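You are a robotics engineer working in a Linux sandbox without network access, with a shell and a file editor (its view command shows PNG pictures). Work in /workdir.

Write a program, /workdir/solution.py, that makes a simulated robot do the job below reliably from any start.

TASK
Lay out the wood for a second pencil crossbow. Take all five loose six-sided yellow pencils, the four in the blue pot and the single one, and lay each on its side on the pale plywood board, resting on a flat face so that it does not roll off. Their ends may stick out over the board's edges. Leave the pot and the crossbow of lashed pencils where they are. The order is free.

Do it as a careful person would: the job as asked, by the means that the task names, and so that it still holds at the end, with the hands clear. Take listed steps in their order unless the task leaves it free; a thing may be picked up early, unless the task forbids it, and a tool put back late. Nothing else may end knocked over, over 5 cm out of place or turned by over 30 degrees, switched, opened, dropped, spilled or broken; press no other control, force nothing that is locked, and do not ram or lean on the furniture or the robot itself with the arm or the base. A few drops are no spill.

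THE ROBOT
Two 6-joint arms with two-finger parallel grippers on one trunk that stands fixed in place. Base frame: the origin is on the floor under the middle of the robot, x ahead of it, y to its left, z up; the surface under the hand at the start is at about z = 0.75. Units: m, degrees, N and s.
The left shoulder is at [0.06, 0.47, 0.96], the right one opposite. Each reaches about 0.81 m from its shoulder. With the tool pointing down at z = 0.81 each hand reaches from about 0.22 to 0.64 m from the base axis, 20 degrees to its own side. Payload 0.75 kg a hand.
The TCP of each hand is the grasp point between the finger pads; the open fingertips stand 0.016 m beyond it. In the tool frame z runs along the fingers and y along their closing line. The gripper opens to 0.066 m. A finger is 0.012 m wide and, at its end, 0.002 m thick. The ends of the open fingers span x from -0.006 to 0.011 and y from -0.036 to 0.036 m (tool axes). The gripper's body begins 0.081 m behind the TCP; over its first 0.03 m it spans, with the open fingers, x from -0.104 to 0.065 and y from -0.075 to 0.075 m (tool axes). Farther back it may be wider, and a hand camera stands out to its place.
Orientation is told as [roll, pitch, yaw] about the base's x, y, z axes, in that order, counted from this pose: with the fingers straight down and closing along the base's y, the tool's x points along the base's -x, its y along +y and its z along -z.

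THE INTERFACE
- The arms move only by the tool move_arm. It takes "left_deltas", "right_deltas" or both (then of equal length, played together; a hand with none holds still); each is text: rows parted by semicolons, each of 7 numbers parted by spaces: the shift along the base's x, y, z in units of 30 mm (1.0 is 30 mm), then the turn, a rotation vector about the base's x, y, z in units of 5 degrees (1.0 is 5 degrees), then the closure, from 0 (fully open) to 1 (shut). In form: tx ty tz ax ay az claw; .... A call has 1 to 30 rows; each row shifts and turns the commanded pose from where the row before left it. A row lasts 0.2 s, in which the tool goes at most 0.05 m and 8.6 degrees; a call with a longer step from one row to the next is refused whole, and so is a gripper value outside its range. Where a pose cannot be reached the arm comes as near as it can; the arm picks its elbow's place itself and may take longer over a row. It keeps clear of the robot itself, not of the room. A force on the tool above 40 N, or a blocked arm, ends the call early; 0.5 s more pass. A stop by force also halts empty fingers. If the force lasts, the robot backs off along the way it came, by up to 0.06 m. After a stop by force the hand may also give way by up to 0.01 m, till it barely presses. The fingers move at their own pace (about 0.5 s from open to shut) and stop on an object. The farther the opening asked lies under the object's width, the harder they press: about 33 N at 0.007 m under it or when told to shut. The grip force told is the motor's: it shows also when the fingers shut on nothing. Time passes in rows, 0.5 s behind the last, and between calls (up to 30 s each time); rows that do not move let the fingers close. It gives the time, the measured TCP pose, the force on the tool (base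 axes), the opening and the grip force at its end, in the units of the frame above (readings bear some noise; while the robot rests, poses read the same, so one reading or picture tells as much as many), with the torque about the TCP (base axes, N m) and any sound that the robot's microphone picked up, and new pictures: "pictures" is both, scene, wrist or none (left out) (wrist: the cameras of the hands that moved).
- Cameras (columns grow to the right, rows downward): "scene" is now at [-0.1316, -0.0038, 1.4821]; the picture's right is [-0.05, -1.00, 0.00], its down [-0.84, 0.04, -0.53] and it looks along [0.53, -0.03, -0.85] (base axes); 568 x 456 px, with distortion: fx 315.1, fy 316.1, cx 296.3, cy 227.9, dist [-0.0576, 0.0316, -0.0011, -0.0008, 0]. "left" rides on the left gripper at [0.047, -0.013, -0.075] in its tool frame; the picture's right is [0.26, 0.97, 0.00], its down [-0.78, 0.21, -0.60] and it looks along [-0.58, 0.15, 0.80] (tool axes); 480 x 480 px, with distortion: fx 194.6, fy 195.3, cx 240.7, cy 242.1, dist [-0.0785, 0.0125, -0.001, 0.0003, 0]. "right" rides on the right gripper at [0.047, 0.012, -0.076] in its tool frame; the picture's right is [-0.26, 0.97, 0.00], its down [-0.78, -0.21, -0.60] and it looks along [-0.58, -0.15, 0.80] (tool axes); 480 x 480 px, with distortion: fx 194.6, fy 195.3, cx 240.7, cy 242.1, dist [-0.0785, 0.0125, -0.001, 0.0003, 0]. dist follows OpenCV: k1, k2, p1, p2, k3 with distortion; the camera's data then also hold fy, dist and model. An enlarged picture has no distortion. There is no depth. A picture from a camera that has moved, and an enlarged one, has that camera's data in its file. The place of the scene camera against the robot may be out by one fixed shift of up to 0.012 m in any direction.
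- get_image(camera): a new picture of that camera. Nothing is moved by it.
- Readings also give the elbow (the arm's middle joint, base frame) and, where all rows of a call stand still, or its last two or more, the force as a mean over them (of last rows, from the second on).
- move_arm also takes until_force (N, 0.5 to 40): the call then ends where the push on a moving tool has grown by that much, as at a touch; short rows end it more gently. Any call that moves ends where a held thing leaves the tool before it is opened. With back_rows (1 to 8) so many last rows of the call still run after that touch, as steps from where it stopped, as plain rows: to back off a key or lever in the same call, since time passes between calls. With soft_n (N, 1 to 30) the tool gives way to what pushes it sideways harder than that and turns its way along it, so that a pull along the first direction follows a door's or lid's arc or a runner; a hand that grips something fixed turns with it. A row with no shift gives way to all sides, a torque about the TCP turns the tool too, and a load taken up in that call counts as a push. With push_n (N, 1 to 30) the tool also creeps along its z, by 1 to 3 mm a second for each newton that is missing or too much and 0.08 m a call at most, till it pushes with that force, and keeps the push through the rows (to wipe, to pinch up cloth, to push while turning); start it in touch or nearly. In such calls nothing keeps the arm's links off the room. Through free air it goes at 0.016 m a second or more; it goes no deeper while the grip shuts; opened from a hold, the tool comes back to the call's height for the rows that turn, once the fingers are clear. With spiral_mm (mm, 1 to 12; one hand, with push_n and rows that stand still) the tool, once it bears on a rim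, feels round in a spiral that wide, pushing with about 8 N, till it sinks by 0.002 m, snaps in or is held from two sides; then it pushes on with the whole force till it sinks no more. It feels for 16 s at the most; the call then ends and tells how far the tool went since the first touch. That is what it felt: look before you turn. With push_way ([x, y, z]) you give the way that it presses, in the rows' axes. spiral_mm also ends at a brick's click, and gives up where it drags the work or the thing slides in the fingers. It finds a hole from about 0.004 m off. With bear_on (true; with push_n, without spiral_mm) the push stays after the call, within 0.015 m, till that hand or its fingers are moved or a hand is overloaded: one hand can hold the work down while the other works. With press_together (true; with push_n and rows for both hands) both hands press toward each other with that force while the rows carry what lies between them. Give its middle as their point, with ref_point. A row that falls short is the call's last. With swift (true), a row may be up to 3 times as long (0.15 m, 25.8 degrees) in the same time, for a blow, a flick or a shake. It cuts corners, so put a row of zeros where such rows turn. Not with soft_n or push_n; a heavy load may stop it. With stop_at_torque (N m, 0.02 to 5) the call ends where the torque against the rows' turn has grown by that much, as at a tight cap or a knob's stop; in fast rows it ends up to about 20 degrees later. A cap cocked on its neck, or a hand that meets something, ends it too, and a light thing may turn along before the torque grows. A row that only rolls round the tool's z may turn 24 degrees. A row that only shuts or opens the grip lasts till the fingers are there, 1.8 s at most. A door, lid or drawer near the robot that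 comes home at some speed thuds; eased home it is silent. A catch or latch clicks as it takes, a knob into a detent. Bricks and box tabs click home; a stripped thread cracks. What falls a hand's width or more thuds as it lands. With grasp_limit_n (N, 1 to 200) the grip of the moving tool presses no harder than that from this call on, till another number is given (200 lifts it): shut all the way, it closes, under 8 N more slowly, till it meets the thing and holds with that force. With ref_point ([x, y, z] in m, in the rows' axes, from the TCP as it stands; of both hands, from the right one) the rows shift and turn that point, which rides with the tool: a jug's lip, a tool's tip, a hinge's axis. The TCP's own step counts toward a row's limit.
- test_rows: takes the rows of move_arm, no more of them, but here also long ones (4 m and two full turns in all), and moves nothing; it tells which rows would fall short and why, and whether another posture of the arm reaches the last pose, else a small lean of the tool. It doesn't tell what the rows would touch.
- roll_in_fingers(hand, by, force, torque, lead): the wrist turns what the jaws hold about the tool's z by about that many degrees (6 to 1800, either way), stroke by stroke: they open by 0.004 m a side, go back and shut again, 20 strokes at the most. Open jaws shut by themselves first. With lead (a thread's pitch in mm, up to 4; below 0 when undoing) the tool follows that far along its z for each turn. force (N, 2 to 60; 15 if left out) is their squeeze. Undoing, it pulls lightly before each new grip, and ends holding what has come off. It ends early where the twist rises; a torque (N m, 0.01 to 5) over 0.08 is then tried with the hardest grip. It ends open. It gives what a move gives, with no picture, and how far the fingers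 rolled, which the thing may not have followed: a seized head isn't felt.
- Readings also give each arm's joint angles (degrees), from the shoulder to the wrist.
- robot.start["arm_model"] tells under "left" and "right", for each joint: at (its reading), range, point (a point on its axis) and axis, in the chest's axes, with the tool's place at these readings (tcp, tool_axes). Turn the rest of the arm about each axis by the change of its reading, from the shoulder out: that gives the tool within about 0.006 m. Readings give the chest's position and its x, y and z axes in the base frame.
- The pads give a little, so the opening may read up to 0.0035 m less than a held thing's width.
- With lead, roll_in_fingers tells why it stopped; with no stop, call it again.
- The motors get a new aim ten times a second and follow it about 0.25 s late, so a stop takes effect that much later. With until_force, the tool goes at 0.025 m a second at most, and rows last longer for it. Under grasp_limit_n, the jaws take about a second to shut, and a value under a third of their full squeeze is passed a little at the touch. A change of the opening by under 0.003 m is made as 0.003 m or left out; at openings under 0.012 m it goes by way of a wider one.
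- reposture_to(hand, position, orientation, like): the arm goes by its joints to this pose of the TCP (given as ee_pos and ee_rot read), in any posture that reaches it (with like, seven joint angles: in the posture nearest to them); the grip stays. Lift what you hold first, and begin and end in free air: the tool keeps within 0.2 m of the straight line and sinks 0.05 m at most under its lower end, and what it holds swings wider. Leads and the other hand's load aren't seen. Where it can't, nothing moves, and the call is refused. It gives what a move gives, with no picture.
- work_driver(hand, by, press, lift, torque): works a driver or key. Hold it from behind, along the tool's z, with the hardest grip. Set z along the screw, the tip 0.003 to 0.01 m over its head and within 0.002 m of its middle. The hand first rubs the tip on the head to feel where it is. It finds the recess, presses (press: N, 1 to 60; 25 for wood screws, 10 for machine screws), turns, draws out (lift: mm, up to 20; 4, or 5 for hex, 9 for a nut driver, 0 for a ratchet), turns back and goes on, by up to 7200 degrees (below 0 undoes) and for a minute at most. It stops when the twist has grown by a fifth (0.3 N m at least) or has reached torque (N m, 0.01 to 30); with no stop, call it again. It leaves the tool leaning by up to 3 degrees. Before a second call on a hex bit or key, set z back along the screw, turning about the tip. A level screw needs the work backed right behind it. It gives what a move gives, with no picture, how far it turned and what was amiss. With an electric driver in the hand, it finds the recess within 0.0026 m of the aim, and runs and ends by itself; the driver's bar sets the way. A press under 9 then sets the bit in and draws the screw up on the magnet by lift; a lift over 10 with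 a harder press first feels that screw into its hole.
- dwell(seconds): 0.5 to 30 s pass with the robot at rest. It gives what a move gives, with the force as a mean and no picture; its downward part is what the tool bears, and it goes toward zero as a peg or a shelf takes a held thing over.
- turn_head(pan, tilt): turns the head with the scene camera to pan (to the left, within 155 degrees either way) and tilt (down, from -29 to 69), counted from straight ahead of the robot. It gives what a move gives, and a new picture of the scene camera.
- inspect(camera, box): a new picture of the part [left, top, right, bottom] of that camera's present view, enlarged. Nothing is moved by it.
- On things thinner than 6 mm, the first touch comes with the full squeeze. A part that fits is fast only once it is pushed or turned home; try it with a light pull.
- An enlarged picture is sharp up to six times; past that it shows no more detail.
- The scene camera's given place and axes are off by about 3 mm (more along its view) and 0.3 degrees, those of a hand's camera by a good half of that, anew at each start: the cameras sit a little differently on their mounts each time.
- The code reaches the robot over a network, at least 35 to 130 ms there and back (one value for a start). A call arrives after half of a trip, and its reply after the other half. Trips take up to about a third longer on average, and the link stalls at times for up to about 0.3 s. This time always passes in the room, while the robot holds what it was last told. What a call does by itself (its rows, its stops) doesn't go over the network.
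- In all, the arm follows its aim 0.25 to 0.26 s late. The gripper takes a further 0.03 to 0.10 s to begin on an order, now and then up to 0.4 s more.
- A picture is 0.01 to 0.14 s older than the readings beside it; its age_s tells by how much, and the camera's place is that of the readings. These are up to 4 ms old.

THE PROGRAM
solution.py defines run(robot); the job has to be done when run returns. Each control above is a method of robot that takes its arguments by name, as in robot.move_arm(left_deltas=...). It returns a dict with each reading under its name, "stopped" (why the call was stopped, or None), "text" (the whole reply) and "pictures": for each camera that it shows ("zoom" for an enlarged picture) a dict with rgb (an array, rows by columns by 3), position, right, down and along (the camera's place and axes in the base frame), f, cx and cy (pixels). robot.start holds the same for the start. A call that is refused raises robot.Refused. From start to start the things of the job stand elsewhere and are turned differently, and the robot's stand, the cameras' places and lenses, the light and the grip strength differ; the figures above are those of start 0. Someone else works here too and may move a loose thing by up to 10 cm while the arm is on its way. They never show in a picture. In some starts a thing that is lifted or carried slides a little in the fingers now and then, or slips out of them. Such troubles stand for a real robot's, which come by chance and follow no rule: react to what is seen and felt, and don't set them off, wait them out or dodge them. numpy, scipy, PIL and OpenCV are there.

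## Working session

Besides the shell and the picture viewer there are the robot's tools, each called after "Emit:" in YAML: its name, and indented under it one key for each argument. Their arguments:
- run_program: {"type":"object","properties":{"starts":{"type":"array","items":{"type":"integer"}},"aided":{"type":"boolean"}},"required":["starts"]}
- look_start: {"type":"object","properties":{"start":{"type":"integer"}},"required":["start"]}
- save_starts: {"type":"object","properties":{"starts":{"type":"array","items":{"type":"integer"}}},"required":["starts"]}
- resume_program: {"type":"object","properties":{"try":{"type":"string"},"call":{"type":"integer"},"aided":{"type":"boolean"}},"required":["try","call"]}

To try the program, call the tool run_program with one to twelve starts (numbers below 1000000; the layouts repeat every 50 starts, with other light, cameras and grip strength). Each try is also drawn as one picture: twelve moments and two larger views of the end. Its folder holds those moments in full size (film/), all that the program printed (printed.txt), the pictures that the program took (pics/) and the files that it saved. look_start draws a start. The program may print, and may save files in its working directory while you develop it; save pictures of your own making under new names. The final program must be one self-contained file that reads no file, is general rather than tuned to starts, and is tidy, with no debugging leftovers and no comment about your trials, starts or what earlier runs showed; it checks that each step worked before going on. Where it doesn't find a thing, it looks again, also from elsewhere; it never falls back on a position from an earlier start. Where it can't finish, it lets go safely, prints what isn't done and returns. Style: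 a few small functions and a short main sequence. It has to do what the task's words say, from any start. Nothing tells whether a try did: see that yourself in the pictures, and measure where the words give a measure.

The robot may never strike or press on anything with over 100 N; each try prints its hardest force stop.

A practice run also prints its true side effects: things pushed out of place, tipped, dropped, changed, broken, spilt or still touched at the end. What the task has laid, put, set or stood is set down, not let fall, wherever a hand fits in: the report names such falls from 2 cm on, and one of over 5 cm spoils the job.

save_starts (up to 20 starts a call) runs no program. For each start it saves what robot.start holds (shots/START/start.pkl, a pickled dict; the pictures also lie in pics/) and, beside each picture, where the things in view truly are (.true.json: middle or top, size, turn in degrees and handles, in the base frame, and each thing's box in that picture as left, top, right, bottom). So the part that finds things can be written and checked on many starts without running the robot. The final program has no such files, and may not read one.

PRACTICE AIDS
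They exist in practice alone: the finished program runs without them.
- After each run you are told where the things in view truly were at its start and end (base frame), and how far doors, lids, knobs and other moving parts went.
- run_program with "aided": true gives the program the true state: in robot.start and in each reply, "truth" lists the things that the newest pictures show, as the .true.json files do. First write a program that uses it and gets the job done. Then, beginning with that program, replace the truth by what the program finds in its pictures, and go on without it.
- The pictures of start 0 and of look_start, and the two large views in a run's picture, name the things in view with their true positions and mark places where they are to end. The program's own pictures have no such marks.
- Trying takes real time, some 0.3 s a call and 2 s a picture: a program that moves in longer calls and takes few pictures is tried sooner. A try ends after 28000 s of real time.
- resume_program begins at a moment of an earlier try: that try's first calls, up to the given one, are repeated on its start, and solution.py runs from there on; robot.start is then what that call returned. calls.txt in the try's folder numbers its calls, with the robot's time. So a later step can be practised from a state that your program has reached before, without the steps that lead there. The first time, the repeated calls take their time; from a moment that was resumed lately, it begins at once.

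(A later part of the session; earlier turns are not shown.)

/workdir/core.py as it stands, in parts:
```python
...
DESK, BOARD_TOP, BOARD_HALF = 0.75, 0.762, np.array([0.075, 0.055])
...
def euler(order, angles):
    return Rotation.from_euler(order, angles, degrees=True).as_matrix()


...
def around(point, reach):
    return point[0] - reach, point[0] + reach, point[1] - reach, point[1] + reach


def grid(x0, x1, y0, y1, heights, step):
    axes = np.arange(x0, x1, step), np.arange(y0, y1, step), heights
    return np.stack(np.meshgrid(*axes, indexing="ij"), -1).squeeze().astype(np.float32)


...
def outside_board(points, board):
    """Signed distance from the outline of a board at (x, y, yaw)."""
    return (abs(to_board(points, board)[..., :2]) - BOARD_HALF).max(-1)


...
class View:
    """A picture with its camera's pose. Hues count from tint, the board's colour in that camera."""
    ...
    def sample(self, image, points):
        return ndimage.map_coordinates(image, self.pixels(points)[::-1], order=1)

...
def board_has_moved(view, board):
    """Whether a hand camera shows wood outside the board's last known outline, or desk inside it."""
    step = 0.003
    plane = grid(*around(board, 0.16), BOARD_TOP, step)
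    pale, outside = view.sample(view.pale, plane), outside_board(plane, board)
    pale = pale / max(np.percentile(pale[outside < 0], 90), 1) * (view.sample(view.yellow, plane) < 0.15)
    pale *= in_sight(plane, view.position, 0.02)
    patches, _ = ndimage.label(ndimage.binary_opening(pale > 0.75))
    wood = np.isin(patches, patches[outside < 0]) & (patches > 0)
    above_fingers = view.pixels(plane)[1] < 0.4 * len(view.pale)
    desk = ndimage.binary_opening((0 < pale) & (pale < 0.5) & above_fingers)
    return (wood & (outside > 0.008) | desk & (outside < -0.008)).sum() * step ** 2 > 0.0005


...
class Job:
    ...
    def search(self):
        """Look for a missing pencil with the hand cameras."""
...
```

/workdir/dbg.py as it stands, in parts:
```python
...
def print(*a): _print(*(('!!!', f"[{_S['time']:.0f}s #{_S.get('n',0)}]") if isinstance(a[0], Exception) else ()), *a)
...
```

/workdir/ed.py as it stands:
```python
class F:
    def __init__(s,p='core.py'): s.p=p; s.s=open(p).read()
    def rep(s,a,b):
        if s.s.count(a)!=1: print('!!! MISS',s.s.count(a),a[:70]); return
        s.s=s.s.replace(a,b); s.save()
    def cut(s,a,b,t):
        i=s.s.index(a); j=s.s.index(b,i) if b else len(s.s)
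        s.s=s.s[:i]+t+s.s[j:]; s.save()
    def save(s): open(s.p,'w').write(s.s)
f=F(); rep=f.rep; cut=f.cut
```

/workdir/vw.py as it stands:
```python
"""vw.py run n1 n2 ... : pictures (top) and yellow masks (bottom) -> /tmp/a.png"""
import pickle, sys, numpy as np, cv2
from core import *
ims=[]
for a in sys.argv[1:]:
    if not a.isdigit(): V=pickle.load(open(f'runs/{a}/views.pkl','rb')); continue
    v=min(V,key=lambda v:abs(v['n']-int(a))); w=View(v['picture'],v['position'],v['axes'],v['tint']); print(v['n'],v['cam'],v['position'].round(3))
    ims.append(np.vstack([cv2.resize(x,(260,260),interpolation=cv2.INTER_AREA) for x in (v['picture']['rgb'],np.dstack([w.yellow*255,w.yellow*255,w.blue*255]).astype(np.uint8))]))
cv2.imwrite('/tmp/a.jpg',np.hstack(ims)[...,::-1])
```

Emit:
run_program:
  starts: [29,4130,77031,582,900033,2634,185,43036,61287]

```text
start 29: the program ran to its end; ended at 666 s after 270 calls; force stops 0; side effects: none; picture: runs/018_start29/film.png
truly, at the start (base frame, m): yellow pencil middle [0.429, -0.127, 0.84], turned -90.0 degrees; plywood board middle [0.337, 0.188, 0.756], turned -58.0 degrees; yellow pencil middle [0.447, -0.092, 0.84], turned -90.0 degrees; yellow pencil middle [0.411, -0.073, 0.84], turned -90.0 degrees; yellow pencil middle [0.393, -0.108, 0.84], turned -90.0 degrees; yellow pencil middle [0.44, 0.35, 0.754], turned -90.0 degrees; pencil pot middle [0.42, -0.1, 0.8], turned -90.0 degrees; rubber band middle [0.608, 0.209, 0.751]; knotted rubber band middle [0.624, -0.194, 0.751]; knotted rubber band middle [0.617, -0.255, 0.751]; spare plastic dart middle [0.618, 0.433, 0.756], turned -88.0 degrees; spare plastic dart middle [0.633, 0.433, 0.756], turned -89.0 degrees; red dart tray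 middle [0.64, 0.43, 0.758], turned -90.0 degrees; spare plastic dart middle [0.648, 0.424, 0.756], turned -90.0 degrees
truly, at the end (base frame, m): yellow pencil middle [0.337, 0.187, 0.765], turned -59.0 degrees; plywood board middle [0.338, 0.188, 0.756], turned -58.0 degrees; yellow pencil middle [0.329, 0.206, 0.765], turned 121.0 degrees; yellow pencil middle [0.356, 0.155, 0.765], turned -59.0 degrees; yellow pencil middle [0.348, 0.171, 0.765], turned -58.0 degrees; yellow pencil middle [0.318, 0.222, 0.766], turned 122.0 degrees; pencil crossbow middle [0.418, -0.665, 0.76], turned -90.0 degrees; clothes peg trigger middle [0.419, -0.729, 0.771], turned to -0.0 degrees (shut 0.0, open 19.0); spare plastic dart middle [0.618, 0.433, 0.756], turned -88.0 degrees; spare plastic dart middle [0.633, 0.433, 0.756], turned -89.0 degrees
truly, parts that move: clothes peg trigger turns from 0 (shut) to 19 (open) degrees: -0 at the start, -0 to -0 on the way, -0 at the end; red target paddle turns from 0 (shut) to 92 (open) degrees: -0 at the start, -0 to -0 on the way, -0 at the end; lamp head turns from -50 (shut) to 25 (open) degrees: 0 at the start, 0 to 0 on the way, 0 at the end; blue target paddle turns from 0 (shut) to 92 (open) degrees: -0 at the start, -0 to -0 on the way, -0 at the end; clothes peg lever turns from 0 (shut) to 19 (open) degrees: -0 at the start, -0 to -0 on the way, -0 at the end; clothes peg lever turns from 0 (shut) to 19 (open) degrees: -0 at the start, -0 to -0 on the way, -0 at the end; clothes peg lever turns from 0 (shut) to 19 (open) degrees: -0 at the start, -0 to -0 on the way, -0 at the end
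!!! [220s #72] the board has been moved
!!! [323s #116] the board has been moved
!!! [348s #126] the board has been moved
!!! [374s #136] the board has been moved
All five pencils lie on the board.
real 623 sim 666.1

start 4130: the program ran to its end; ended at 543 s after 220 calls; force stops 0; side effects: none; picture: runs/018_start4130/film.png
truly, at the start (base frame, m): yellow pencil middle [0.379, -0.177, 0.84], turned -90.0 degrees; plywood board middle [0.34, 0.17, 0.756], turned 110.0 degrees; yellow pencil middle [0.397, -0.142, 0.84], turned -90.0 degrees; yellow pencil middle [0.361, -0.123, 0.84], turned -90.0 degrees; yellow pencil middle [0.343, -0.158, 0.84], turned -90.0 degrees; yellow pencil middle [0.39, 0.3, 0.754], turned -90.0 degrees; rubber band middle [0.558, 0.159, 0.751]; pencil pot middle [0.37, -0.15, 0.8], turned -90.0 degrees; spare plastic dart middle [0.568, 0.383, 0.756], turned -88.0 degrees; spare plastic dart middle [0.583, 0.383, 0.756], turned -89.0 degrees; red dart tray middle [0.59, 0.38, 0.758], turned -90.0 degrees; spare plastic dart middle [0.598, 0.374, 0.756], turned -90.0 degrees; spare plastic dart middle [0.612, 0.381, 0.756], turned -91.0 degrees; rubber band middle [0.732, 0.15, 0.751]
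truly, at the end (base frame, m): yellow pencil middle [0.323, 0.165, 0.765], turned -159.0 degrees; plywood board middle [0.341, 0.17, 0.756], turned 110.0 degrees; yellow pencil middle [0.341, 0.171, 0.765], turned -160.0 degrees; yellow pencil middle [0.359, 0.178, 0.765], turned -158.0 degrees; yellow pencil middle [0.306, 0.157, 0.765], turned 20.0 degrees; yellow pencil middle [0.375, 0.185, 0.766], turned -160.0 degrees; pencil crossbow middle [0.368, -0.715, 0.76], turned -90.0 degrees; spare plastic dart middle [0.568, 0.383, 0.756], turned -88.0 degrees; spare plastic dart middle [0.583, 0.383, 0.756], turned -89.0 degrees; pencil pot middle [0.37, -0.15, 0.8], turned -91.0 degrees; red dart tray middle [0.59, 0.38, 0.758], turned -90.0 degrees; clothes peg trigger middle [0.369, -0.779, 0.771], turned to -0.0 degrees (shut 0.0, open 19.0); spare plastic dart middle [0.598, 0.374, 0.756], turned -90.0 degrees; spare plastic dart middle [0.612, 0.381, 0.756], turned -91.0 degrees; clothes peg lever middle [0.614, -0.578, 0.759], turned to -0.0 degrees (shut 0.0, open 19.0); clothes peg middle [0.622, -0.575, 0.759], turned -90.0 degrees
truly, parts that move: clothes peg lever turns from 0 (shut) to 19 (open) degrees: -0 at the start, -0 to -0 on the way, -0 at the end; clothes peg trigger turns from 0 (shut) to 19 (open) degrees: -0 at the start, -0 to -0 on the way, -0 at the end; red target paddle turns from 0 (shut) to 92 (open) degrees: -0 at the start, -0 to -0 on the way, -0 at the end; blue target paddle turns from 0 (shut) to 92 (open) degrees: -0 at the start, -0 to -0 on the way, -0 at the end; lamp head turns from -50 (shut) to 25 (open) degrees: 0 at the start, 0 to 0 on the way, 0 at the end
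All five pencils lie on the board.
real 496 sim 542.6

start 77031: the program ran to its end; ended at 633 s after 240 calls; force stops 0; side effects: none; picture: runs/018_start77031/film.png
truly, at the start (base frame, m): yellow pencil middle [0.329, -0.277, 0.84], turned -90.0 degrees; plywood board middle [0.373, -0.08, 0.756], turned -72.0 degrees; yellow pencil middle [0.347, -0.242, 0.84], turned -90.0 degrees; yellow pencil middle [0.311, -0.223, 0.84], turned -90.0 degrees; yellow pencil middle [0.293, -0.258, 0.84], turned -90.0 degrees; yellow pencil middle [0.34, 0.2, 0.754], turned -90.0 degrees; pencil pot middle [0.32, -0.25, 0.8], turned -90.0 degrees; knotted rubber band middle [0.517, -0.405, 0.751]; knotted rubber band middle [0.524, -0.344, 0.751]; rubber band middle [0.508, 0.059, 0.751]; white plastic dart middle [0.613, -0.37, 0.751], turned -90.0 degrees; pen barrel middle [0.649, -0.368, 0.754], turned 93.0 degrees; spare plastic dart middle [0.518, 0.283, 0.756], turned -88.0 degrees; clothes peg lever middle [0.564, -0.678, 0.759], turned to -0.0 degrees (shut 0.0, open 19.0); spare plastic dart middle [0.533, 0.283, 0.756], turned -89.0 degrees; spare plastic dart middle [0.548, 0.274, 0.756], turned -90.0 degrees
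truly, at the end (base frame, m): yellow pencil middle [0.39, -0.073, 0.765], turned 18.0 degrees; plywood board middle [0.373, -0.08, 0.756], turned -72.0 degrees; yellow pencil middle [0.37, -0.08, 0.765], turned 19.0 degrees; yellow pencil middle [0.336, -0.09, 0.765], turned 19.0 degrees; yellow pencil middle [0.353, -0.085, 0.765], turned 18.0 degrees; yellow pencil middle [0.411, -0.07, 0.766], turned 18.0 degrees; pencil pot middle [0.32, -0.25, 0.8], turned -90.0 degrees; knotted rubber band middle [0.517, -0.405, 0.751]; knotted rubber band middle [0.524, -0.344, 0.751]; spare plastic dart middle [0.518, 0.283, 0.756], turned -88.0 degrees; spare plastic dart middle [0.533, 0.283, 0.756], turned -89.0 degrees; pencil crossbow middle [0.318, -0.815, 0.76], turned -90.0 degrees; red dart tray middle [0.54, 0.28, 0.758], turned -90.0 degrees; spare plastic dart middle [0.548, 0.274, 0.756], turned -90.0 degrees; spare plastic dart middle [0.562, 0.281, 0.756], turned -91.0 degrees; white plastic dart middle [0.613, -0.37, 0.751], turned -90.0 degrees
truly, parts that move: clothes peg lever turns from 0 (shut) to 19 (open) degrees: -0 at the start, -0 to -0 on the way, -0 at the end; red target paddle turns from 0 (shut) to 92 (open) degrees: -0 at the start, -0 to -0 on the way, -0 at the end; lamp head turns from -50 (shut) to 25 (open) degrees: 0 at the start, 0 to 0 on the way, 0 at the end; blue target paddle turns from 0 (shut) to 92 (open) degrees: -0 at the start, -0 to -0 on the way, -0 at the end
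All five pencils lie on the board.
real 577 sim 632.7

start 582: the program ran to its end; ended at 608 s after 233 calls; force stops 0; side effects: none; picture: runs/018_start582/film.png
truly, at the start (base frame, m): yellow pencil middle [0.328, -0.177, 0.84], turned -90.0 degrees; plywood board middle [0.305, 0.076, 0.756], turned 33.0 degrees; yellow pencil middle [0.347, -0.142, 0.84], turned -90.0 degrees; yellow pencil middle [0.311, -0.123, 0.84], turned -90.0 degrees; yellow pencil middle [0.293, -0.158, 0.84], turned -90.0 degrees; yellow pencil middle [0.34, 0.3, 0.754], turned -90.0 degrees; pencil pot middle [0.32, -0.15, 0.8], turned -90.0 degrees; knotted rubber band middle [0.524, -0.244, 0.751]; knotted rubber band middle [0.517, -0.305, 0.751]; white plastic dart middle [0.613, -0.27, 0.751], turned -90.0 degrees; pen barrel middle [0.649, -0.268, 0.754], turned 93.0 degrees; rubber band middle [0.509, 0.159, 0.751]; lamp head middle [0.728, -0.256, 1.219], turned to 0.0 degrees (shut -50.0, open 25.0); rubber band middle [0.705, -0.108, 0.751]
truly, at the end (base frame, m): yellow pencil middle [0.316, 0.06, 0.765], turned -55.0 degrees; plywood board middle [0.307, 0.073, 0.756], turned 34.0 degrees; yellow pencil middle [0.295, 0.09, 0.765], turned -57.0 degrees; yellow pencil middle [0.328, 0.042, 0.765], turned -57.0 degrees; yellow pencil middle [0.307, 0.073, 0.765], turned -57.0 degrees; yellow pencil middle [0.284, 0.104, 0.766], turned -57.0 degrees; pencil crossbow middle [0.318, -0.715, 0.76], turned -90.0 degrees; spare plastic dart middle [0.518, 0.383, 0.756], turned -88.0 degrees; spare plastic dart middle [0.533, 0.383, 0.756], turned -89.0 degrees; red dart tray middle [0.54, 0.38, 0.758], turned -90.0 degrees; spare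 plastic dart middle [0.548, 0.374, 0.756], turned -90.0 degrees; clothes peg lever middle [0.564, -0.578, 0.759], turned to -0.0 degrees (shut 0.0, open 19.0); spare plastic dart middle [0.562, 0.381, 0.756], turned -91.0 degrees; clothes peg middle [0.572, -0.575, 0.759], turned -90.0 degrees; pencil pot middle [0.32, -0.15, 0.8], turned -90.0 degrees; clothes peg middle [0.592, -0.58, 0.759], turned -90.0 degrees
truly, parts that move: lamp head turns from -50 (shut) to 25 (open) degrees: 0 at the start, 0 to 0 on the way, 0 at the end; clothes peg lever turns from 0 (shut) to 19 (open) degrees: -0 at the start, -0 to -0 on the way, -0 at the end; clothes peg trigger turns from 0 (shut) to 19 (open) degrees: -0 at the start, -0 to -0 on the way, -0 at the end; red target paddle turns from 0 (shut) to 92 (open) degrees: -0 at the start, -0 to -0 on the way, -0 at the end; blue target paddle turns from 0 (shut) to 92 (open) degrees: -0 at the start, -0 to -0 on the way, -0 at the end; clothes peg lever turns from 0 (shut) to 19 (open) degrees: -0 at the start, -0 to -0 on the way, -0 at the end; clothes peg lever turns from 0 (shut) to 19 (open) degrees: -0 at the start, -0 to -0 on the way, -0 at the end
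All five pencils lie on the board.
real 550 sim 608.1

start 900033: the program ran to its end; ended at 535 s after 226 calls; force stops 0; side effects: none; picture: runs/018_start900033/film.png
truly, at the start (base frame, m): yellow pencil middle [0.378, -0.227, 0.84], turned -90.0 degrees; plywood board middle [0.282, 0.069, 0.756], turned 94.0 degrees; yellow pencil middle [0.397, -0.192, 0.84], turned -90.0 degrees; yellow pencil middle [0.361, -0.173, 0.84], turned -90.0 degrees; yellow pencil middle [0.343, -0.208, 0.84], turned -90.0 degrees; yellow pencil middle [0.39, 0.25, 0.754], turned -90.0 degrees; rubber band middle [0.559, 0.109, 0.751]; pencil pot middle [0.37, -0.2, 0.8], turned -90.0 degrees; spare plastic dart middle [0.568, 0.333, 0.756], turned -88.0 degrees; spare plastic dart middle [0.583, 0.333, 0.756], turned -89.0 degrees; red dart tray middle [0.59, 0.33, 0.758], turned -90.0 degrees; spare plastic dart middle [0.598, 0.324, 0.756], turned -90.0 degrees; spare plastic dart middle [0.612, 0.331, 0.756], turned -91.0 degrees; knotted rubber band middle [0.574, -0.294, 0.751]; knotted rubber band middle [0.567, -0.355, 0.751]; rubber band middle [0.732, 0.1, 0.751]
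truly, at the end (base frame, m): yellow pencil middle [0.239, 0.061, 0.766], turned -173.0 degrees; plywood board middle [0.284, 0.069, 0.756], turned 94.0 degrees; yellow pencil middle [0.28, 0.065, 0.766], turned -176.0 degrees; yellow pencil middle [0.302, 0.069, 0.766], turned -175.0 degrees; yellow pencil middle [0.259, 0.065, 0.765], turned 5.0 degrees; yellow pencil middle [0.32, 0.073, 0.766], turned -176.0 degrees; pencil pot middle [0.37, -0.201, 0.8], turned -90.0 degrees; pencil crossbow middle [0.368, -0.765, 0.76], turned -90.0 degrees; knotted rubber band middle [0.567, -0.355, 0.751]; spare plastic dart middle [0.568, 0.333, 0.756], turned -88.0 degrees; spare plastic dart middle [0.583, 0.333, 0.756], turned -89.0 degrees; red dart tray middle [0.59, 0.33, 0.758], turned -90.0 degrees; spare plastic dart middle [0.598, 0.324, 0.756], turned -90.0 degrees
truly, parts that move: lamp head turns from -50 (shut) to 25 (open) degrees: 0 at the start, 0 to 0 on the way, 0 at the end; red target paddle turns from 0 (shut) to 92 (open) degrees: -0 at the start, -0 to -0 on the way, -0 at the end; clothes peg lever turns from 0 (shut) to 19 (open) degrees: -0 at the start, -0 to -0 on the way, -0 at the end; blue target paddle turns from 0 (shut) to 92 (open) degrees: -0 at the start, -0 to -0 on the way, -0 at the end; clothes peg lever turns from 0 (shut) to 19 (open) degrees: -0 at the start, -0 to -0 on the way, -0 at the end; clothes peg lever turns from 0 (shut) to 19 (open) degrees: -0 at the start, -0 to -0 on the way, -0 at the end
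All five pencils lie on the board.
real 487 sim 535.0

start 2634: the program ran to its end; ended at 722 s after 279 calls; force stops 0; side effects: none; picture: runs/018_start2634/film.png
truly, at the start (base frame, m): yellow pencil middle [0.329, -0.227, 0.84], turned -90.0 degrees; plywood board middle [0.363, 0.1, 0.756], turned 167.0 degrees; yellow pencil middle [0.347, -0.192, 0.84], turned -90.0 degrees; yellow pencil middle [0.311, -0.173, 0.84], turned -90.0 degrees; yellow pencil middle [0.293, -0.208, 0.84], turned -90.0 degrees; yellow pencil middle [0.34, 0.25, 0.754], turned -90.0 degrees; pencil pot middle [0.32, -0.2, 0.8], turned -90.0 degrees; knotted rubber band middle [0.517, -0.355, 0.751]; knotted rubber band middle [0.524, -0.294, 0.751]; lamp head middle [0.728, -0.306, 1.219], turned to 0.0 degrees (shut -50.0, open 25.0); rubber band middle [0.508, 0.109, 0.751]; white plastic dart middle [0.613, -0.32, 0.751], turned -90.0 degrees; pen barrel middle [0.649, -0.318, 0.754], turned 93.0 degrees; spare plastic dart middle [0.518, 0.333, 0.756], turned -88.0 degrees; spare plastic dart middle [0.533, 0.333, 0.756], turned -89.0 degrees; spare plastic dart middle [0.548, 0.324, 0.756], turned -90.0 degrees
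truly, at the end (base frame, m): yellow pencil middle [0.382, 0.094, 0.765], turned -13.0 degrees; plywood board middle [0.363, 0.1, 0.756], turned 167.0 degrees; yellow pencil middle [0.343, 0.103, 0.765], turned -13.0 degrees; yellow pencil middle [0.327, 0.111, 0.765], turned -12.0 degrees; yellow pencil middle [0.362, 0.105, 0.765], turned 167.0 degrees; yellow pencil middle [0.402, 0.087, 0.766], turned -13.0 degrees; pencil pot middle [0.319, -0.2, 0.8], turned -90.0 degrees; pencil crossbow middle [0.318, -0.765, 0.76], turned -90.0 degrees; spare plastic dart middle [0.518, 0.333, 0.756], turned -88.0 degrees; spare plastic dart middle [0.533, 0.333, 0.756], turned -89.0 degrees; red dart tray middle [0.54, 0.33, 0.758], turned -90.0 degrees; spare plastic dart middle [0.548, 0.324, 0.756], turned -90.0 degrees; spare plastic dart middle [0.562, 0.331, 0.756], turned -91.0 degrees; clothes peg lever middle [0.564, -0.628, 0.759], turned to -0.0 degrees (shut 0.0, open 19.0); clothes peg middle [0.572, -0.625, 0.759], turned -90.0 degrees; clothes peg middle [0.592, -0.63, 0.759], turned -90.0 degrees
truly, parts that move: lamp head turns from -50 (shut) to 25 (open) degrees: 0 at the start, 0 to 0 on the way, 0 at the end; clothes peg lever turns from 0 (shut) to 19 (open) degrees: -0 at the start, -0 to -0 on the way, -0 at the end; red target paddle turns from 0 (shut) to 92 (open) degrees: -0 at the start, -0 to -0 on the way, -0 at the end; blue target paddle turns from 0 (shut) to 92 (open) degrees: -0 at the start, -0 to -0 on the way, -0 at the end; clothes peg lever turns from 0 (shut) to 19 (open) degrees: -0 at the start, -0 to -0 on the way, -0 at the end; clothes peg lever turns from 0 (shut) to 19 (open) degrees: -0 at the start, -0 to -0 on the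 way, -0 at the end
!!! [394s #147] a pencil has come to rest on an edge
All five pencils lie on the board.
real 647 sim 721.6

start 185: the program ran to its end; ended at 571 s after 224 calls; force stops 0; side effects: none; picture: runs/018_start185/film.png
truly, at the start (base frame, m): yellow pencil middle [0.378, -0.177, 0.84], turned -90.0 degrees; plywood board middle [0.308, 0.104, 0.756], turned 144.0 degrees; yellow pencil middle [0.397, -0.142, 0.84], turned -90.0 degrees; yellow pencil middle [0.361, -0.123, 0.84], turned -90.0 degrees; yellow pencil middle [0.343, -0.158, 0.84], turned -90.0 degrees; yellow pencil middle [0.39, 0.3, 0.754], turned -90.0 degrees; pencil pot middle [0.37, -0.15, 0.8], turned -90.0 degrees; rubber band middle [0.559, 0.159, 0.751]; spare plastic dart middle [0.568, 0.383, 0.756], turned -88.0 degrees; spare plastic dart middle [0.583, 0.383, 0.756], turned -89.0 degrees; red dart tray middle [0.59, 0.38, 0.758], turned -90.0 degrees; spare plastic dart middle [0.598, 0.374, 0.756], turned -90.0 degrees; spare plastic dart middle [0.612, 0.381, 0.756], turned -91.0 degrees; knotted rubber band middle [0.567, -0.305, 0.751]; rubber band middle [0.732, 0.15, 0.751]; red target paddle middle [0.709, 0.424, 0.807], turned to -0.0 degrees (shut 0.0, open 92.0)
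truly, at the end (base frame, m): yellow pencil middle [0.307, 0.103, 0.765], turned -36.0 degrees; plywood board middle [0.309, 0.103, 0.756], turned 144.0 degrees; yellow pencil middle [0.321, 0.091, 0.765], turned -36.0 degrees; yellow pencil middle [0.338, 0.079, 0.765], turned -36.0 degrees; yellow pencil middle [0.292, 0.115, 0.765], turned -36.0 degrees; yellow pencil middle [0.278, 0.128, 0.766], turned 144.0 degrees; pencil crossbow middle [0.368, -0.715, 0.76], turned -90.0 degrees; spare plastic dart middle [0.568, 0.383, 0.756], turned -88.0 degrees; pencil pot middle [0.37, -0.15, 0.8], turned -90.0 degrees; spare plastic dart middle [0.583, 0.383, 0.756], turned -89.0 degrees; clothes peg trigger middle [0.369, -0.779, 0.771], turned to -0.0 degrees (shut 0.0, open 19.0); red dart tray middle [0.59, 0.38, 0.758], turned -90.0 degrees; spare plastic dart middle [0.598, 0.374, 0.756], turned -90.0 degrees; clothes peg lever middle [0.614, -0.578, 0.759], turned to -0.0 degrees (shut 0.0, open 19.0); spare plastic dart middle [0.612, 0.381, 0.756], turned -91.0 degrees; clothes peg middle [0.622, -0.575, 0.759], turned -90.0 degrees
truly, parts that move: red target paddle turns from 0 (shut) to 92 (open) degrees: -0 at the start, -0 to -0 on the way, -0 at the end; clothes peg lever turns from 0 (shut) to 19 (open) degrees: -0 at the start, -0 to -0 on the way, -0 at the end; clothes peg trigger turns from 0 (shut) to 19 (open) degrees: -0 at the start, -0 to -0 on the way, -0 at the end; lamp head turns from -50 (shut) to 25 (open) degrees: 0 at the start, 0 to 0 on the way, 0 at the end; blue target paddle turns from 0 (shut) to 92 (open) degrees: -0 at the start, -0 to -0 on the way, -0 at the end
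All five pencils lie on the board.
real 516 sim 570.5

start 43036: the program ran to its end; ended at 638 s after 231 calls; force stops 0; side effects: none; picture: runs/018_start43036/film.png
truly, at the start (base frame, m): yellow pencil middle [0.329, -0.277, 0.84], turned -90.0 degrees; plywood board middle [0.404, -0.076, 0.756], turned -178.0 degrees; yellow pencil middle [0.347, -0.242, 0.84], turned -90.0 degrees; yellow pencil middle [0.311, -0.223, 0.84], turned -90.0 degrees; yellow pencil middle [0.293, -0.258, 0.84], turned -90.0 degrees; yellow pencil middle [0.34, 0.2, 0.754], turned -90.0 degrees; pencil pot middle [0.32, -0.25, 0.8], turned -90.0 degrees; knotted rubber band middle [0.524, -0.344, 0.751]; knotted rubber band middle [0.517, -0.405, 0.751]; rubber band middle [0.508, 0.059, 0.751]; white plastic dart middle [0.613, -0.37, 0.751], turned -90.0 degrees; pen barrel middle [0.649, -0.368, 0.754], turned 93.0 degrees; spare plastic dart middle [0.518, 0.283, 0.756], turned -88.0 degrees
truly, at the end (base frame, m): yellow pencil middle [0.402, -0.055, 0.765], turned 92.0 degrees; plywood board middle [0.405, -0.075, 0.756], turned -178.0 degrees; yellow pencil middle [0.404, -0.075, 0.765], turned 91.0 degrees; yellow pencil middle [0.406, -0.093, 0.765], turned -88.0 degrees; yellow pencil middle [0.406, -0.114, 0.765], turned -89.0 degrees; yellow pencil middle [0.407, -0.038, 0.766], turned 92.0 degrees; pencil pot middle [0.321, -0.25, 0.8], turned -90.0 degrees; knotted rubber band middle [0.517, -0.405, 0.751]; spare plastic dart middle [0.518, 0.283, 0.756], turned -88.0 degrees; spare plastic dart middle [0.533, 0.283, 0.756], turned -89.0 degrees; pencil crossbow middle [0.318, -0.815, 0.76], turned -90.0 degrees; red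 dart tray middle [0.54, 0.28, 0.758], turned -90.0 degrees; spare plastic dart middle [0.548, 0.274, 0.756], turned -90.0 degrees; spare plastic dart middle [0.562, 0.281, 0.756], turned -91.0 degrees; clothes peg lever middle [0.564, -0.678, 0.759], turned to -0.0 degrees (shut 0.0, open 19.0); white plastic dart middle [0.613, -0.37, 0.751], turned -90.0 degrees
truly, parts that move: red target paddle turns from 0 (shut) to 92 (open) degrees: -0 at the start, -0 to -0 on the way, -0 at the end; blue target paddle turns from 0 (shut) to 92 (open) degrees: -0 at the start, -0 to -0 on the way, -0 at the end; lamp head turns from -50 (shut) to 25 (open) degrees: 0 at the start, 0 to 0 on the way, 0 at the end; clothes peg lever turns from 0 (shut) to 19 (open) degrees: -0 at the start, -0 to -0 on the way, -0 at the end
All five pencils lie on the board.
real 569 sim 637.9

start 61287: the program ran to its end; ended at 585 s after 227 calls; force stops 0; side effects: none; picture: runs/018_start61287/film.png
truly, at the start (base frame, m): yellow pencil middle [0.328, -0.177, 0.84], turned -90.0 degrees; plywood board middle [0.302, 0.112, 0.756], turned -111.0 degrees; yellow pencil middle [0.347, -0.142, 0.84], turned -90.0 degrees; yellow pencil middle [0.311, -0.123, 0.84], turned -90.0 degrees; yellow pencil middle [0.293, -0.158, 0.84], turned -90.0 degrees; yellow pencil middle [0.34, 0.3, 0.754], turned -90.0 degrees; pencil pot middle [0.32, -0.15, 0.8], turned -90.0 degrees; rubber band middle [0.509, 0.159, 0.751]; knotted rubber band middle [0.524, -0.244, 0.751]; knotted rubber band middle [0.517, -0.305, 0.751]; spare plastic dart middle [0.518, 0.383, 0.756], turned -88.0 degrees; spare plastic dart middle [0.533, 0.383, 0.756], turned -89.0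 degrees; spare plastic dart middle [0.548, 0.374, 0.756], turned -90.0 degrees; red dart tray middle [0.54, 0.38, 0.758], turned -90.0 degrees; spare plastic dart middle [0.562, 0.381, 0.756], turned -91.0 degrees; rubber band middle [0.682, 0.15, 0.751]
truly, at the end (base frame, m): yellow pencil middle [0.322, 0.101, 0.765], turned -22.0 degrees; plywood board middle [0.304, 0.111, 0.756], turned -111.0 degrees; yellow pencil middle [0.286, 0.117, 0.765], turned -24.0 degrees; yellow pencil middle [0.305, 0.107, 0.765], turned -21.0 degrees; yellow pencil middle [0.268, 0.125, 0.765], turned -24.0 degrees; yellow pencil middle [0.339, 0.101, 0.766], turned 159.0 degrees; pencil crossbow middle [0.318, -0.715, 0.76], turned -90.0 degrees; spare plastic dart middle [0.518, 0.383, 0.756], turned -88.0 degrees; spare plastic dart middle [0.533, 0.383, 0.756], turned -89.0 degrees; red dart tray middle [0.54, 0.38, 0.758], turned -90.0 degrees; spare plastic dart middle [0.548, 0.374, 0.756], turned -90.0 degrees; clothes peg lever middle [0.564, -0.578, 0.759], turned to -0.0 degrees (shut 0.0, open 19.0); spare plastic dart middle [0.562, 0.381, 0.756], turned -91.0 degrees; clothes peg middle [0.572, -0.575, 0.759], turned -90.0 degrees; clothes peg trigger middle [0.319, -0.779, 0.771], turned to -0.0 degrees (shut 0.0, open 19.0); clothes peg middle [0.592, -0.58, 0.759], turned -90.0 degrees
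truly, parts that move: red target paddle turns from 0 (shut) to 92 (open) degrees: -0 at the start, -0 to -0 on the way, -0 at the end; clothes peg lever turns from 0 (shut) to 19 (open) degrees: -0 at the start, -0 to -0 on the way, -0 at the end; blue target paddle turns from 0 (shut) to 92 (open) degrees: -0 at the start, -0 to -0 on the way, -0 at the end; clothes peg lever turns from 0 (shut) to 19 (open) degrees: -0 at the start, -0 to -0 on the way, -0 at the end; clothes peg trigger turns from 0 (shut) to 19 (open) degrees: -0 at the start, -0 to -0 on the way, -0 at the end; clothes peg lever turns from 0 (shut) to 19 (open) degrees: -0 at the start, -0 to -0 on the way, -0 at the end; lamp head turns from -50 (shut) to 25 (open) degrees: 0 at the start, 0 to 0 on the way, 0 at the end
All five pencils lie on the board.
real 535 sim 584.7
```

```bash
cd /workdir; cat an20.py; for r in 900033; do grep -E "choose|twist|settle|!!!" runs/018_start$r/log.txt | sed 's/ w None None//; s/cpu.*//' | awk '/twist/{printf "%s:%s ", $2,$NF; next}{print ""; printf "%s  ", $0}' | cut -c1-190; done; grep survey runs/018_start900033/log.txt | sed 's/.*laid//'
```

```text
"""an20.py run n n .. : big rectified strips + profile plots -> /tmp/a.jpg"""
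import pickle, sys, numpy as np, cv2
from core import *
ims=[]
for a in sys.argv[1:]:
    if not a.isdigit(): V=[v for v in pickle.load(open(f'runs/{a}/views.pkl','rb')) if v['cam']=='zoom']; continue
    v=min(V,key=lambda v:abs(v['n']-int(a)))
    w=View(v['picture'],v['position'],v['axes'],v['tint']); m,ax=v['middle'],v['axis']
    across=unit(np.cross(ax,w.position-m)); toward=np.cross(across,ax)
    P=m+np.linspace(-.022,.022,330)[:,None,None]*ax+np.linspace(-.01,.01,150)[:,None]*across
    im=np.dstack([w.sample(w.rgb[...,c],P) for c in range(3)]).clip(0,255).astype(np.uint8); e=turn(find_twist(w,m,ax,toward)*ax)@toward
    bar=np.zeros((80,150,3),np.uint8)
    for ee,col in ((turn(30*ax)@UP,(0,255,0)),(e,(255,255,255))):
        pts=np.array([[75+29*(turn(k*60*ax)@ee)@across,40-29*(turn(k*60*ax)@ee)@toward] for k in range(6)])
        cv2.polylines(bar,[pts.round().astype(np.int32)],True,col,1,cv2.LINE_AA)
    ims.append(np.vstack([im,bar])); print(v['n'],v['picture']['rgb'].shape,round(v['picture']['f']),norm(w.position-m).round(3))
cv2.imwrite('/tmp/a.jpg',np.hstack(ims)[...,::-1])

[184s #60] choose left [0.393 0.249 0.754] q [ 33.  30. 108.  -0.  42.  33.] held [ 2.   0.  11.3] [-1.  0.  0.] cost 1.99 row 0   
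[196s #65]    settle off [0.3 0.1 1.1] F [0.9, 1.1, 10.9] w 0.024 q [ 33.  30. 108.  -0.  42.  33.]  #69]:5 
[209s #74]    settle off [ 0.5  0.5 -1. ] F [0.6, 0.1, 8.9] w 0.0062 q [ 54.  42.  82.   8.  61. -36.]  #78]:28 
[244s #90] choose right [ 0.364 -0.171  0.841] q [ 74.  34. 111. -82.  84. 135.] held [55.1  0.  23.7] [-0.97  0.   -0.26] cost 2.07 row 0   
[257s #95]    settle off [-0.5 -0.1  0.3] F [0.4, 6.3, 3.9] w 0.0242 q [ 74.  34. 111. -82.  84. 135.]  #99]:19 
[274s #104]    settle off [-0.   0.8  0.2] F [4.9, 4.7, 4.3] w 0.0058 q [ 52.  54.  62.  30.  71. 130.]  #108]:30 #109]:-30 
[310s #121] choose right [ 0.4  -0.19  0.84] q [ 63.  41.  86. -61.  92. -61.] held [-51.1   0.   23.7] [ 0.97  0.   -0.26] cost 2.55 row 0   
[327s #127]    settle off [-0.4  0.3  0.2] F [1.5, 4.9, 5.0] w 0.0242 q [ 63.  41.  86. -61.  92. -61.]  #131]:25 
[344s #138]    settle off [-0.1 -0.8 -0.5] F [3.1, 2.5, 5.4] w 0.0058 q [ 54.  52.  66.  30.  68. -50.]  #142]:-27 #143]:-30 
[380s #155] choose right [ 0.347 -0.207  0.84 ] q [ 12.  22. 140. 103.  74.   6.] held [-51.1  -0.   23.7] [ 0.97  0.   -0.26] cost 2.68 row 0   
[400s #162]    settle off [-0.3  0.4  0.4] F [-10.0, -3.9, 5.9] w 0.0238 q [ 12.  22. 140. 103.  74.   6.]  #166]:29 
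[420s #171]    settle off [ 0.2 -0.7 -0. ] F [2.5, 1.8, 5.3] w 0.006 q [ 56.  49.  72.  31.  65. -50.]  #175]:-26 #176]:-29 
[456s #188] choose right [ 0.382 -0.225  0.84 ] q [ 63.  27. 109. -63.  79. -36.] held [-51.1  -0.   23.7] [ 0.97  0.   -0.26] cost 1.73 row 0   
[473s #195]    settle off [-0.8  0.2 -0.3] F [1.4, 5.4, 4.9] w 0.0238 q [ 63.  27. 109. -63.  79. -36.]  #199]:-29 
[489s #206]    settle off [ 0.1 -1.   1.3] F [-4.6, -8.2, 5.1] w 0.0056 q [ 60.  44.  80.  26.  56. -49.]  #210]:-28 #211]:27 
 []
 [(2.0, -36.0, 0)]
 [(2.0, -36.0, 0), (-0.0, -17.0, 0)]
 [(3.0, -36.0, 0), (-0.0, -17.0, 0), (-3.0, 5.0, 0)]
 [(2.0, -36.0, 0), (-0.0, -17.0, 0), (-3.0, 5.0, 0), (-2.0, 26.0, 1)]
 [(2.0, -35.0, 0), (-0.0, -17.0, 0), (-3.0, 5.0, 0), (-2.0, 26.0, 1), (-5.0, 46.0, 3)]
```

```bash
cd /workdir && python3 an20.py 018_start900033 108 142 175 210 211 018_start2634 146 147 && cp /tmp/a.jpg /tmp/b.jpg && python3 vw.py 018_start29 72 116 126
```

```text
108 (480, 480, 3) 1084 0.142
142 (480, 480, 3) 1106 0.138
175 (480, 480, 3) 1106 0.138
210 (480, 480, 3) 1106 0.14
211 (480, 480, 3) 1107 0.141
146 (480, 480, 3) 1108 0.145
147 (480, 480, 3) 1111 0.144
72 left [0.356 0.238 0.907]
116 left [0.393 0.175 0.904]
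126 left [0.393 0.174 0.906]
```

View /tmp/b.jpg

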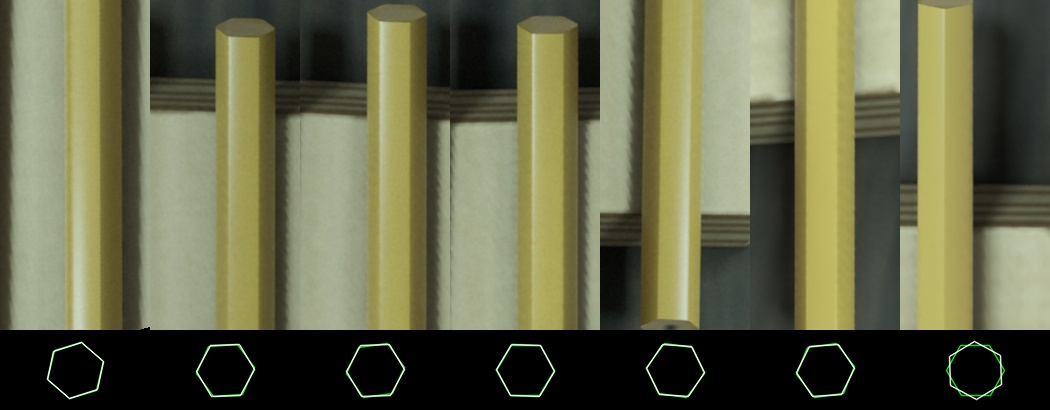

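View /tmp/a.jpg

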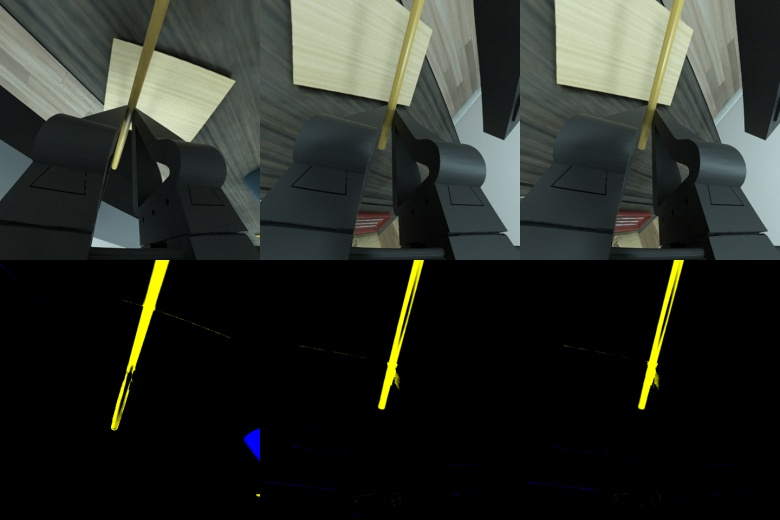

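```bash
cd /workdir && grep -v lean runs/018_start29/log.txt | sed -n 1,32p | cut -c1-250; sed -n 66,120p runs/018_start29/calls.txt | cut -c1-70 | awk 'NR%4==0'; python3 vw.py 018_start29 2 43 90 270
```

```text
[139s #41] calib 
   left [-0.4   0.09 -0.14  0.96  0.39 -2.71] [ 0.6  1.9 -2. ] [-0.29 -0.22 -0.01] 
   right [ 0.45 -0.03 -0.11 -0.44 -0.37  0.16] [-2.2 -0.8 -1.9] [ 0.01 -0.06  0.  ] [1.3 4.5 5.1] [ 0.03  0.37 -0.35] cpu 2.5
[160s #50] scan cpu 0.7 
[160s #50] survey [  0.337   0.188 122.095] [ 0.418 -0.101]  potted 4 strays [array([0.431, 0.345, 0.766])] laid []
[197s #61] scan cpu 0.6 
[197s #61] choose left [0.441 0.35  0.754] q [ 17.  30. 108.  -0.  42.  17.] held [ 2.   0.  11.3] [-1.  0.  0.] cost 1.93 row 90 cpu 0.7
[210s #66]    settle off [ 1.2 -0.9  1.1] F [1.0, -0.5, 7.4] w 0.024 q [ 17.  30. 108.  -0.  42.  17.]
[214s #70]    twist 5 w None None
[220s #72]    hover check True
!!! [220s #72] the board has been moved
[231s #79] survey [  0.337   0.188 122.091] [ 0.418 -0.101]  potted 4 strays [] laid []
[240s #82]    hover check False
[244s #85]    settle off [ 0.9 -0.2  1.9] F [2.1, -2.2, 11.1] w 0.0064 q [  46.   26.  112.   -2.   49. -101.]
[250s #89]    twist -30 w None None
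[278s #101] scan cpu 0.5 
[278s #101] survey [  0.337   0.188 122.078] [ 0.418 -0.101]  potted 4 strays [] laid [(39.0, -3.0, 90)]
[278s #101] choose left [ 0.447 -0.092  0.84 ] q [  41.   54.   65.  100.   51. -107.] held [55.1 -0.  23.7] [-0.97  0.   -0.26] cost 3.08 row 90 cpu 0.9
[306s #109]    settle off [ 0.4  1.2 -1.2] F [-11.7, 12.6, 5.6] w 0.0244 q [  41.   54.   65.  100.   51. -107.]
[310s #113]    twist -30 w None None
[323s #116]    hover check True
!!! [323s #116] the board has been moved
[336s #123] survey [  0.337   0.188 122.078] [ 0.421 -0.101]  potted 3 strays [] laid [(39.0, -3.0, 90)]
[348s #126]    hover check True
!!! [348s #126] the board has been moved
[361s #133] survey [  0.337   0.188 122.074] [ 0.421 -0.101]  potted 3 strays [] laid [(39.0, -3.0, 90)]
[374s #136]    hover check True
!!! [374s #136] the board has been moved
[386s #143] survey [  0.337   0.188 122.078] [ 0.42  -0.101]  potted 3 strays [] laid [(39.0, -3.0, 90)]
[402s #148]    settle off [ 2.   0.3 -1. ] F [1.4, -1.3, 6.3] w 0.006 q [34. 43. 83.  5. 81. 68.]
[407s #152]    twist 28 w None None
[407s #153]    twist 30 w None None
69 213.9 s move_arm
73 221.4 s move_arm
77 231.2 s reposture_to
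81 239.6 s move_arm
85 244.4 s move_arm
89 250.5 s inspect
93 259.2 s inspect
97 271.6 s move_arm
101 277.6 s move_arm
105 298.2 s move_arm
109 305.7 s move_arm
113 310.6 s inspect
117 324.2 s move_arm
7 scene [-0.131  0.     1.483]
43 scene [-0.129  0.005  1.488]
89 zoom [0.356 0.239 0.906]
267 right [ 0.346 -0.104  1.137]
```

View /tmp/a.jpg

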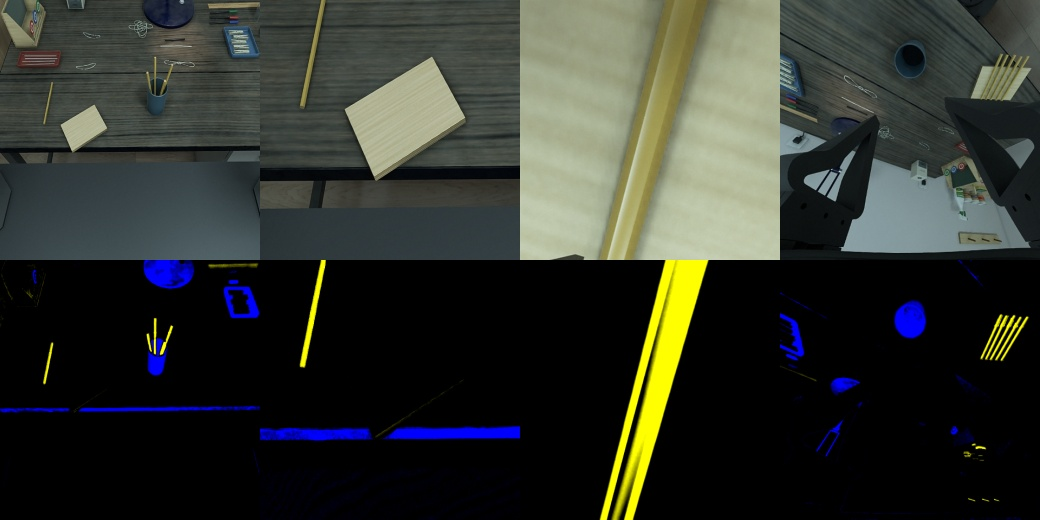

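```bash
cd /workdir && cat > an29.py <<'E'
"""hover views: false alarms and detection of a shifted board"""
import pickle, glob, re, sys, os, numpy as np
from core import *
if not os.path.exists('/tmp/hov.pkl'):
    H=[]
    for r in sorted(glob.glob('runs/01[678]_*')):
        V=pickle.load(open(r+'/views.pkl','rb')); k=0
        for l in open(r+'/log.txt'):
            if 'survey' in l: b=np.array(re.search(r'survey \[(.*?)\]',l)[1].split(),float)
            if 'hover check' in l and k<8:
                n=int(re.search(r'#(\d+)',l)[1]); k+=1; H.append((r[5:],n,b,[v for v in V if v['n']==n][0]))
    pickle.dump(H,open('/tmp/hov.pkl','wb'))
H=pickle.load(open('/tmp/hov.pkl','rb')); rng=np.random.default_rng(0); hit={.02:[],.04:[],.08:[]}; lo=[]
for r,n,b,v in H:
    w=View(v['picture'],v['position'],v['axes'],v['tint']); pl=grid(*around(b,.16),BOARD_TOP,.003); o=outside_board(pl,b); p=w.sample(w.pale,pl); p/=np.percentile(p[o<0],90); wm=w.sample(w.warm,pl)
    lo.append(np.percentile(wm[(o<-.005)&(p>.75)],10))
    fl=(o>.01)&(p>.75)
    if fl.sum()>30 or board_has_moved(w,b): print(r,n,board_has_moved(w,b),'floor',fl.sum(),np.percentile(wm[fl],[50,95]).round(2) if fl.any() else '','board',lo[-1].round(2))
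    for d in hit:
        for a in rng.uniform(0,360,3): hit[d].append(board_has_moved(w,b+d*euler('z',a)[:,0]))
print(len(H),np.sort(lo)[:8].round(2),{d:np.mean(h).round(2) for d,h in hit.items()})
E
timeout 550 python3 an29.py | tail -40
```

```text
017_start1128 243 False floor 196 [0.22 0.26] board -0.0
017_start20 112 False floor 422 [-0.1  -0.08] board -0.07
017_start20 174 False floor 61 [-0.19 -0.18] board -0.02
017_start20 210 False floor 579 [-0.08  0.03] board -0.04
017_start678 170 False floor 113 [0.23 0.3 ] board -0.02
017_start678 241 False floor 153 [0.25 0.31] board -0.01
018_start185 74 False floor 1007 [-0.06 -0.03] board -0.0
018_start185 106 False floor 290 [-0.15 -0.05] board -0.0
018_start185 137 False floor 636 [-0.15 -0.05] board -0.01
018_start185 171 False floor 366 [-0.15 -0.05] board -0.01
018_start185 202 False floor 87 [-0.18 -0.07] board -0.0
018_start2634 71 False floor 31 [-0.01  0.13] board -0.07
018_start29 72 True floor 736 [-0.08 -0.06] board -0.02
018_start29 82 False floor 738 [-0.06 -0.05] board -0.02
018_start29 116 True floor 691 [-0.07 -0.05] board -0.02
018_start29 126 True floor 736 [-0.07 -0.05] board -0.02
018_start29 136 True floor 690 [-0.07 -0.05] board -0.02
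018_start29 177 False floor 498 [-0.16 -0.08] board 0.01
018_start29 210 False floor 150 [-0.14  0.18] board 0.01
018_start29 245 False floor 396 [-0.17 -0.16] board 0.0
018_start4130 71 False floor 445 [-0.07 -0.05] board -0.05
018_start4130 134 False floor 224 [-0.08 -0.06] board -0.03
018_start4130 165 False floor 246 [-0.05 -0.04] board -0.01
018_start4130 197 False floor 642 [-0.05 -0.03] board -0.02
018_start43036 74 False floor 63 [-0.11  0.17] board 0.0
018_start43036 141 False floor 55 [0.1  0.18] board 0.01
018_start43036 174 False floor 98 [-0.1  0.2] board 0.01
018_start43036 208 False floor 127 [-0.09  0.22] board 0.01
018_start582 76 False floor 36 [-0.08  0.16] board -0.05
018_start582 109 False floor 124 [-0.06 -0.05] board 0.01
018_start61287 75 False floor 153 [-0.04 -0.02] board 0.01
018_start61287 109 False floor 43 [-0.07 -0.06] board -0.01
018_start61287 140 False floor 191 [-0.07 -0.05] board -0.0
018_start61287 172 False floor 123 [-0.06 -0.05] board 0.0
018_start900033 71 False floor 149 [-0.07 -0.06] board -0.03
018_start900033 102 False floor 461 [-0.09 -0.07] board -0.06
018_start900033 133 False floor 384 [-0.1  -0.08] board -0.05
018_start900033 169 False floor 464 [-0.1  -0.07] board -0.05
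018_start900033 201 False floor 487 [-0.08 -0.05] board -0.01
120 [-0.07 -0.07 -0.06 -0.06 -0.06 -0.06 -0.05 -0.05] {0.02: np.float64(0.68), 0.04: np.float64(0.9), 0.08: np.float64(0.91)}
```

```bash
cd /workdir && python3 - <<'E'
from ed import *
rep('''    patches, _ = ndimage.label(ndimage.binary_opening(pale > 0.75))
''','''    past_floor = plane[..., 0] > board[0] - 0.045  # the floor before the desk is pale, too
    patches, _ = ndimage.label(ndimage.binary_opening((pale > 0.75) & past_floor))
''')
E
timeout 550 python3 an29.py | grep -v False
```

```text
120 [-0.07 -0.07 -0.06 -0.06 -0.06 -0.06 -0.05 -0.05] {0.02: np.float64(0.52), 0.04: np.float64(0.8), 0.08: np.float64(0.87)}
```

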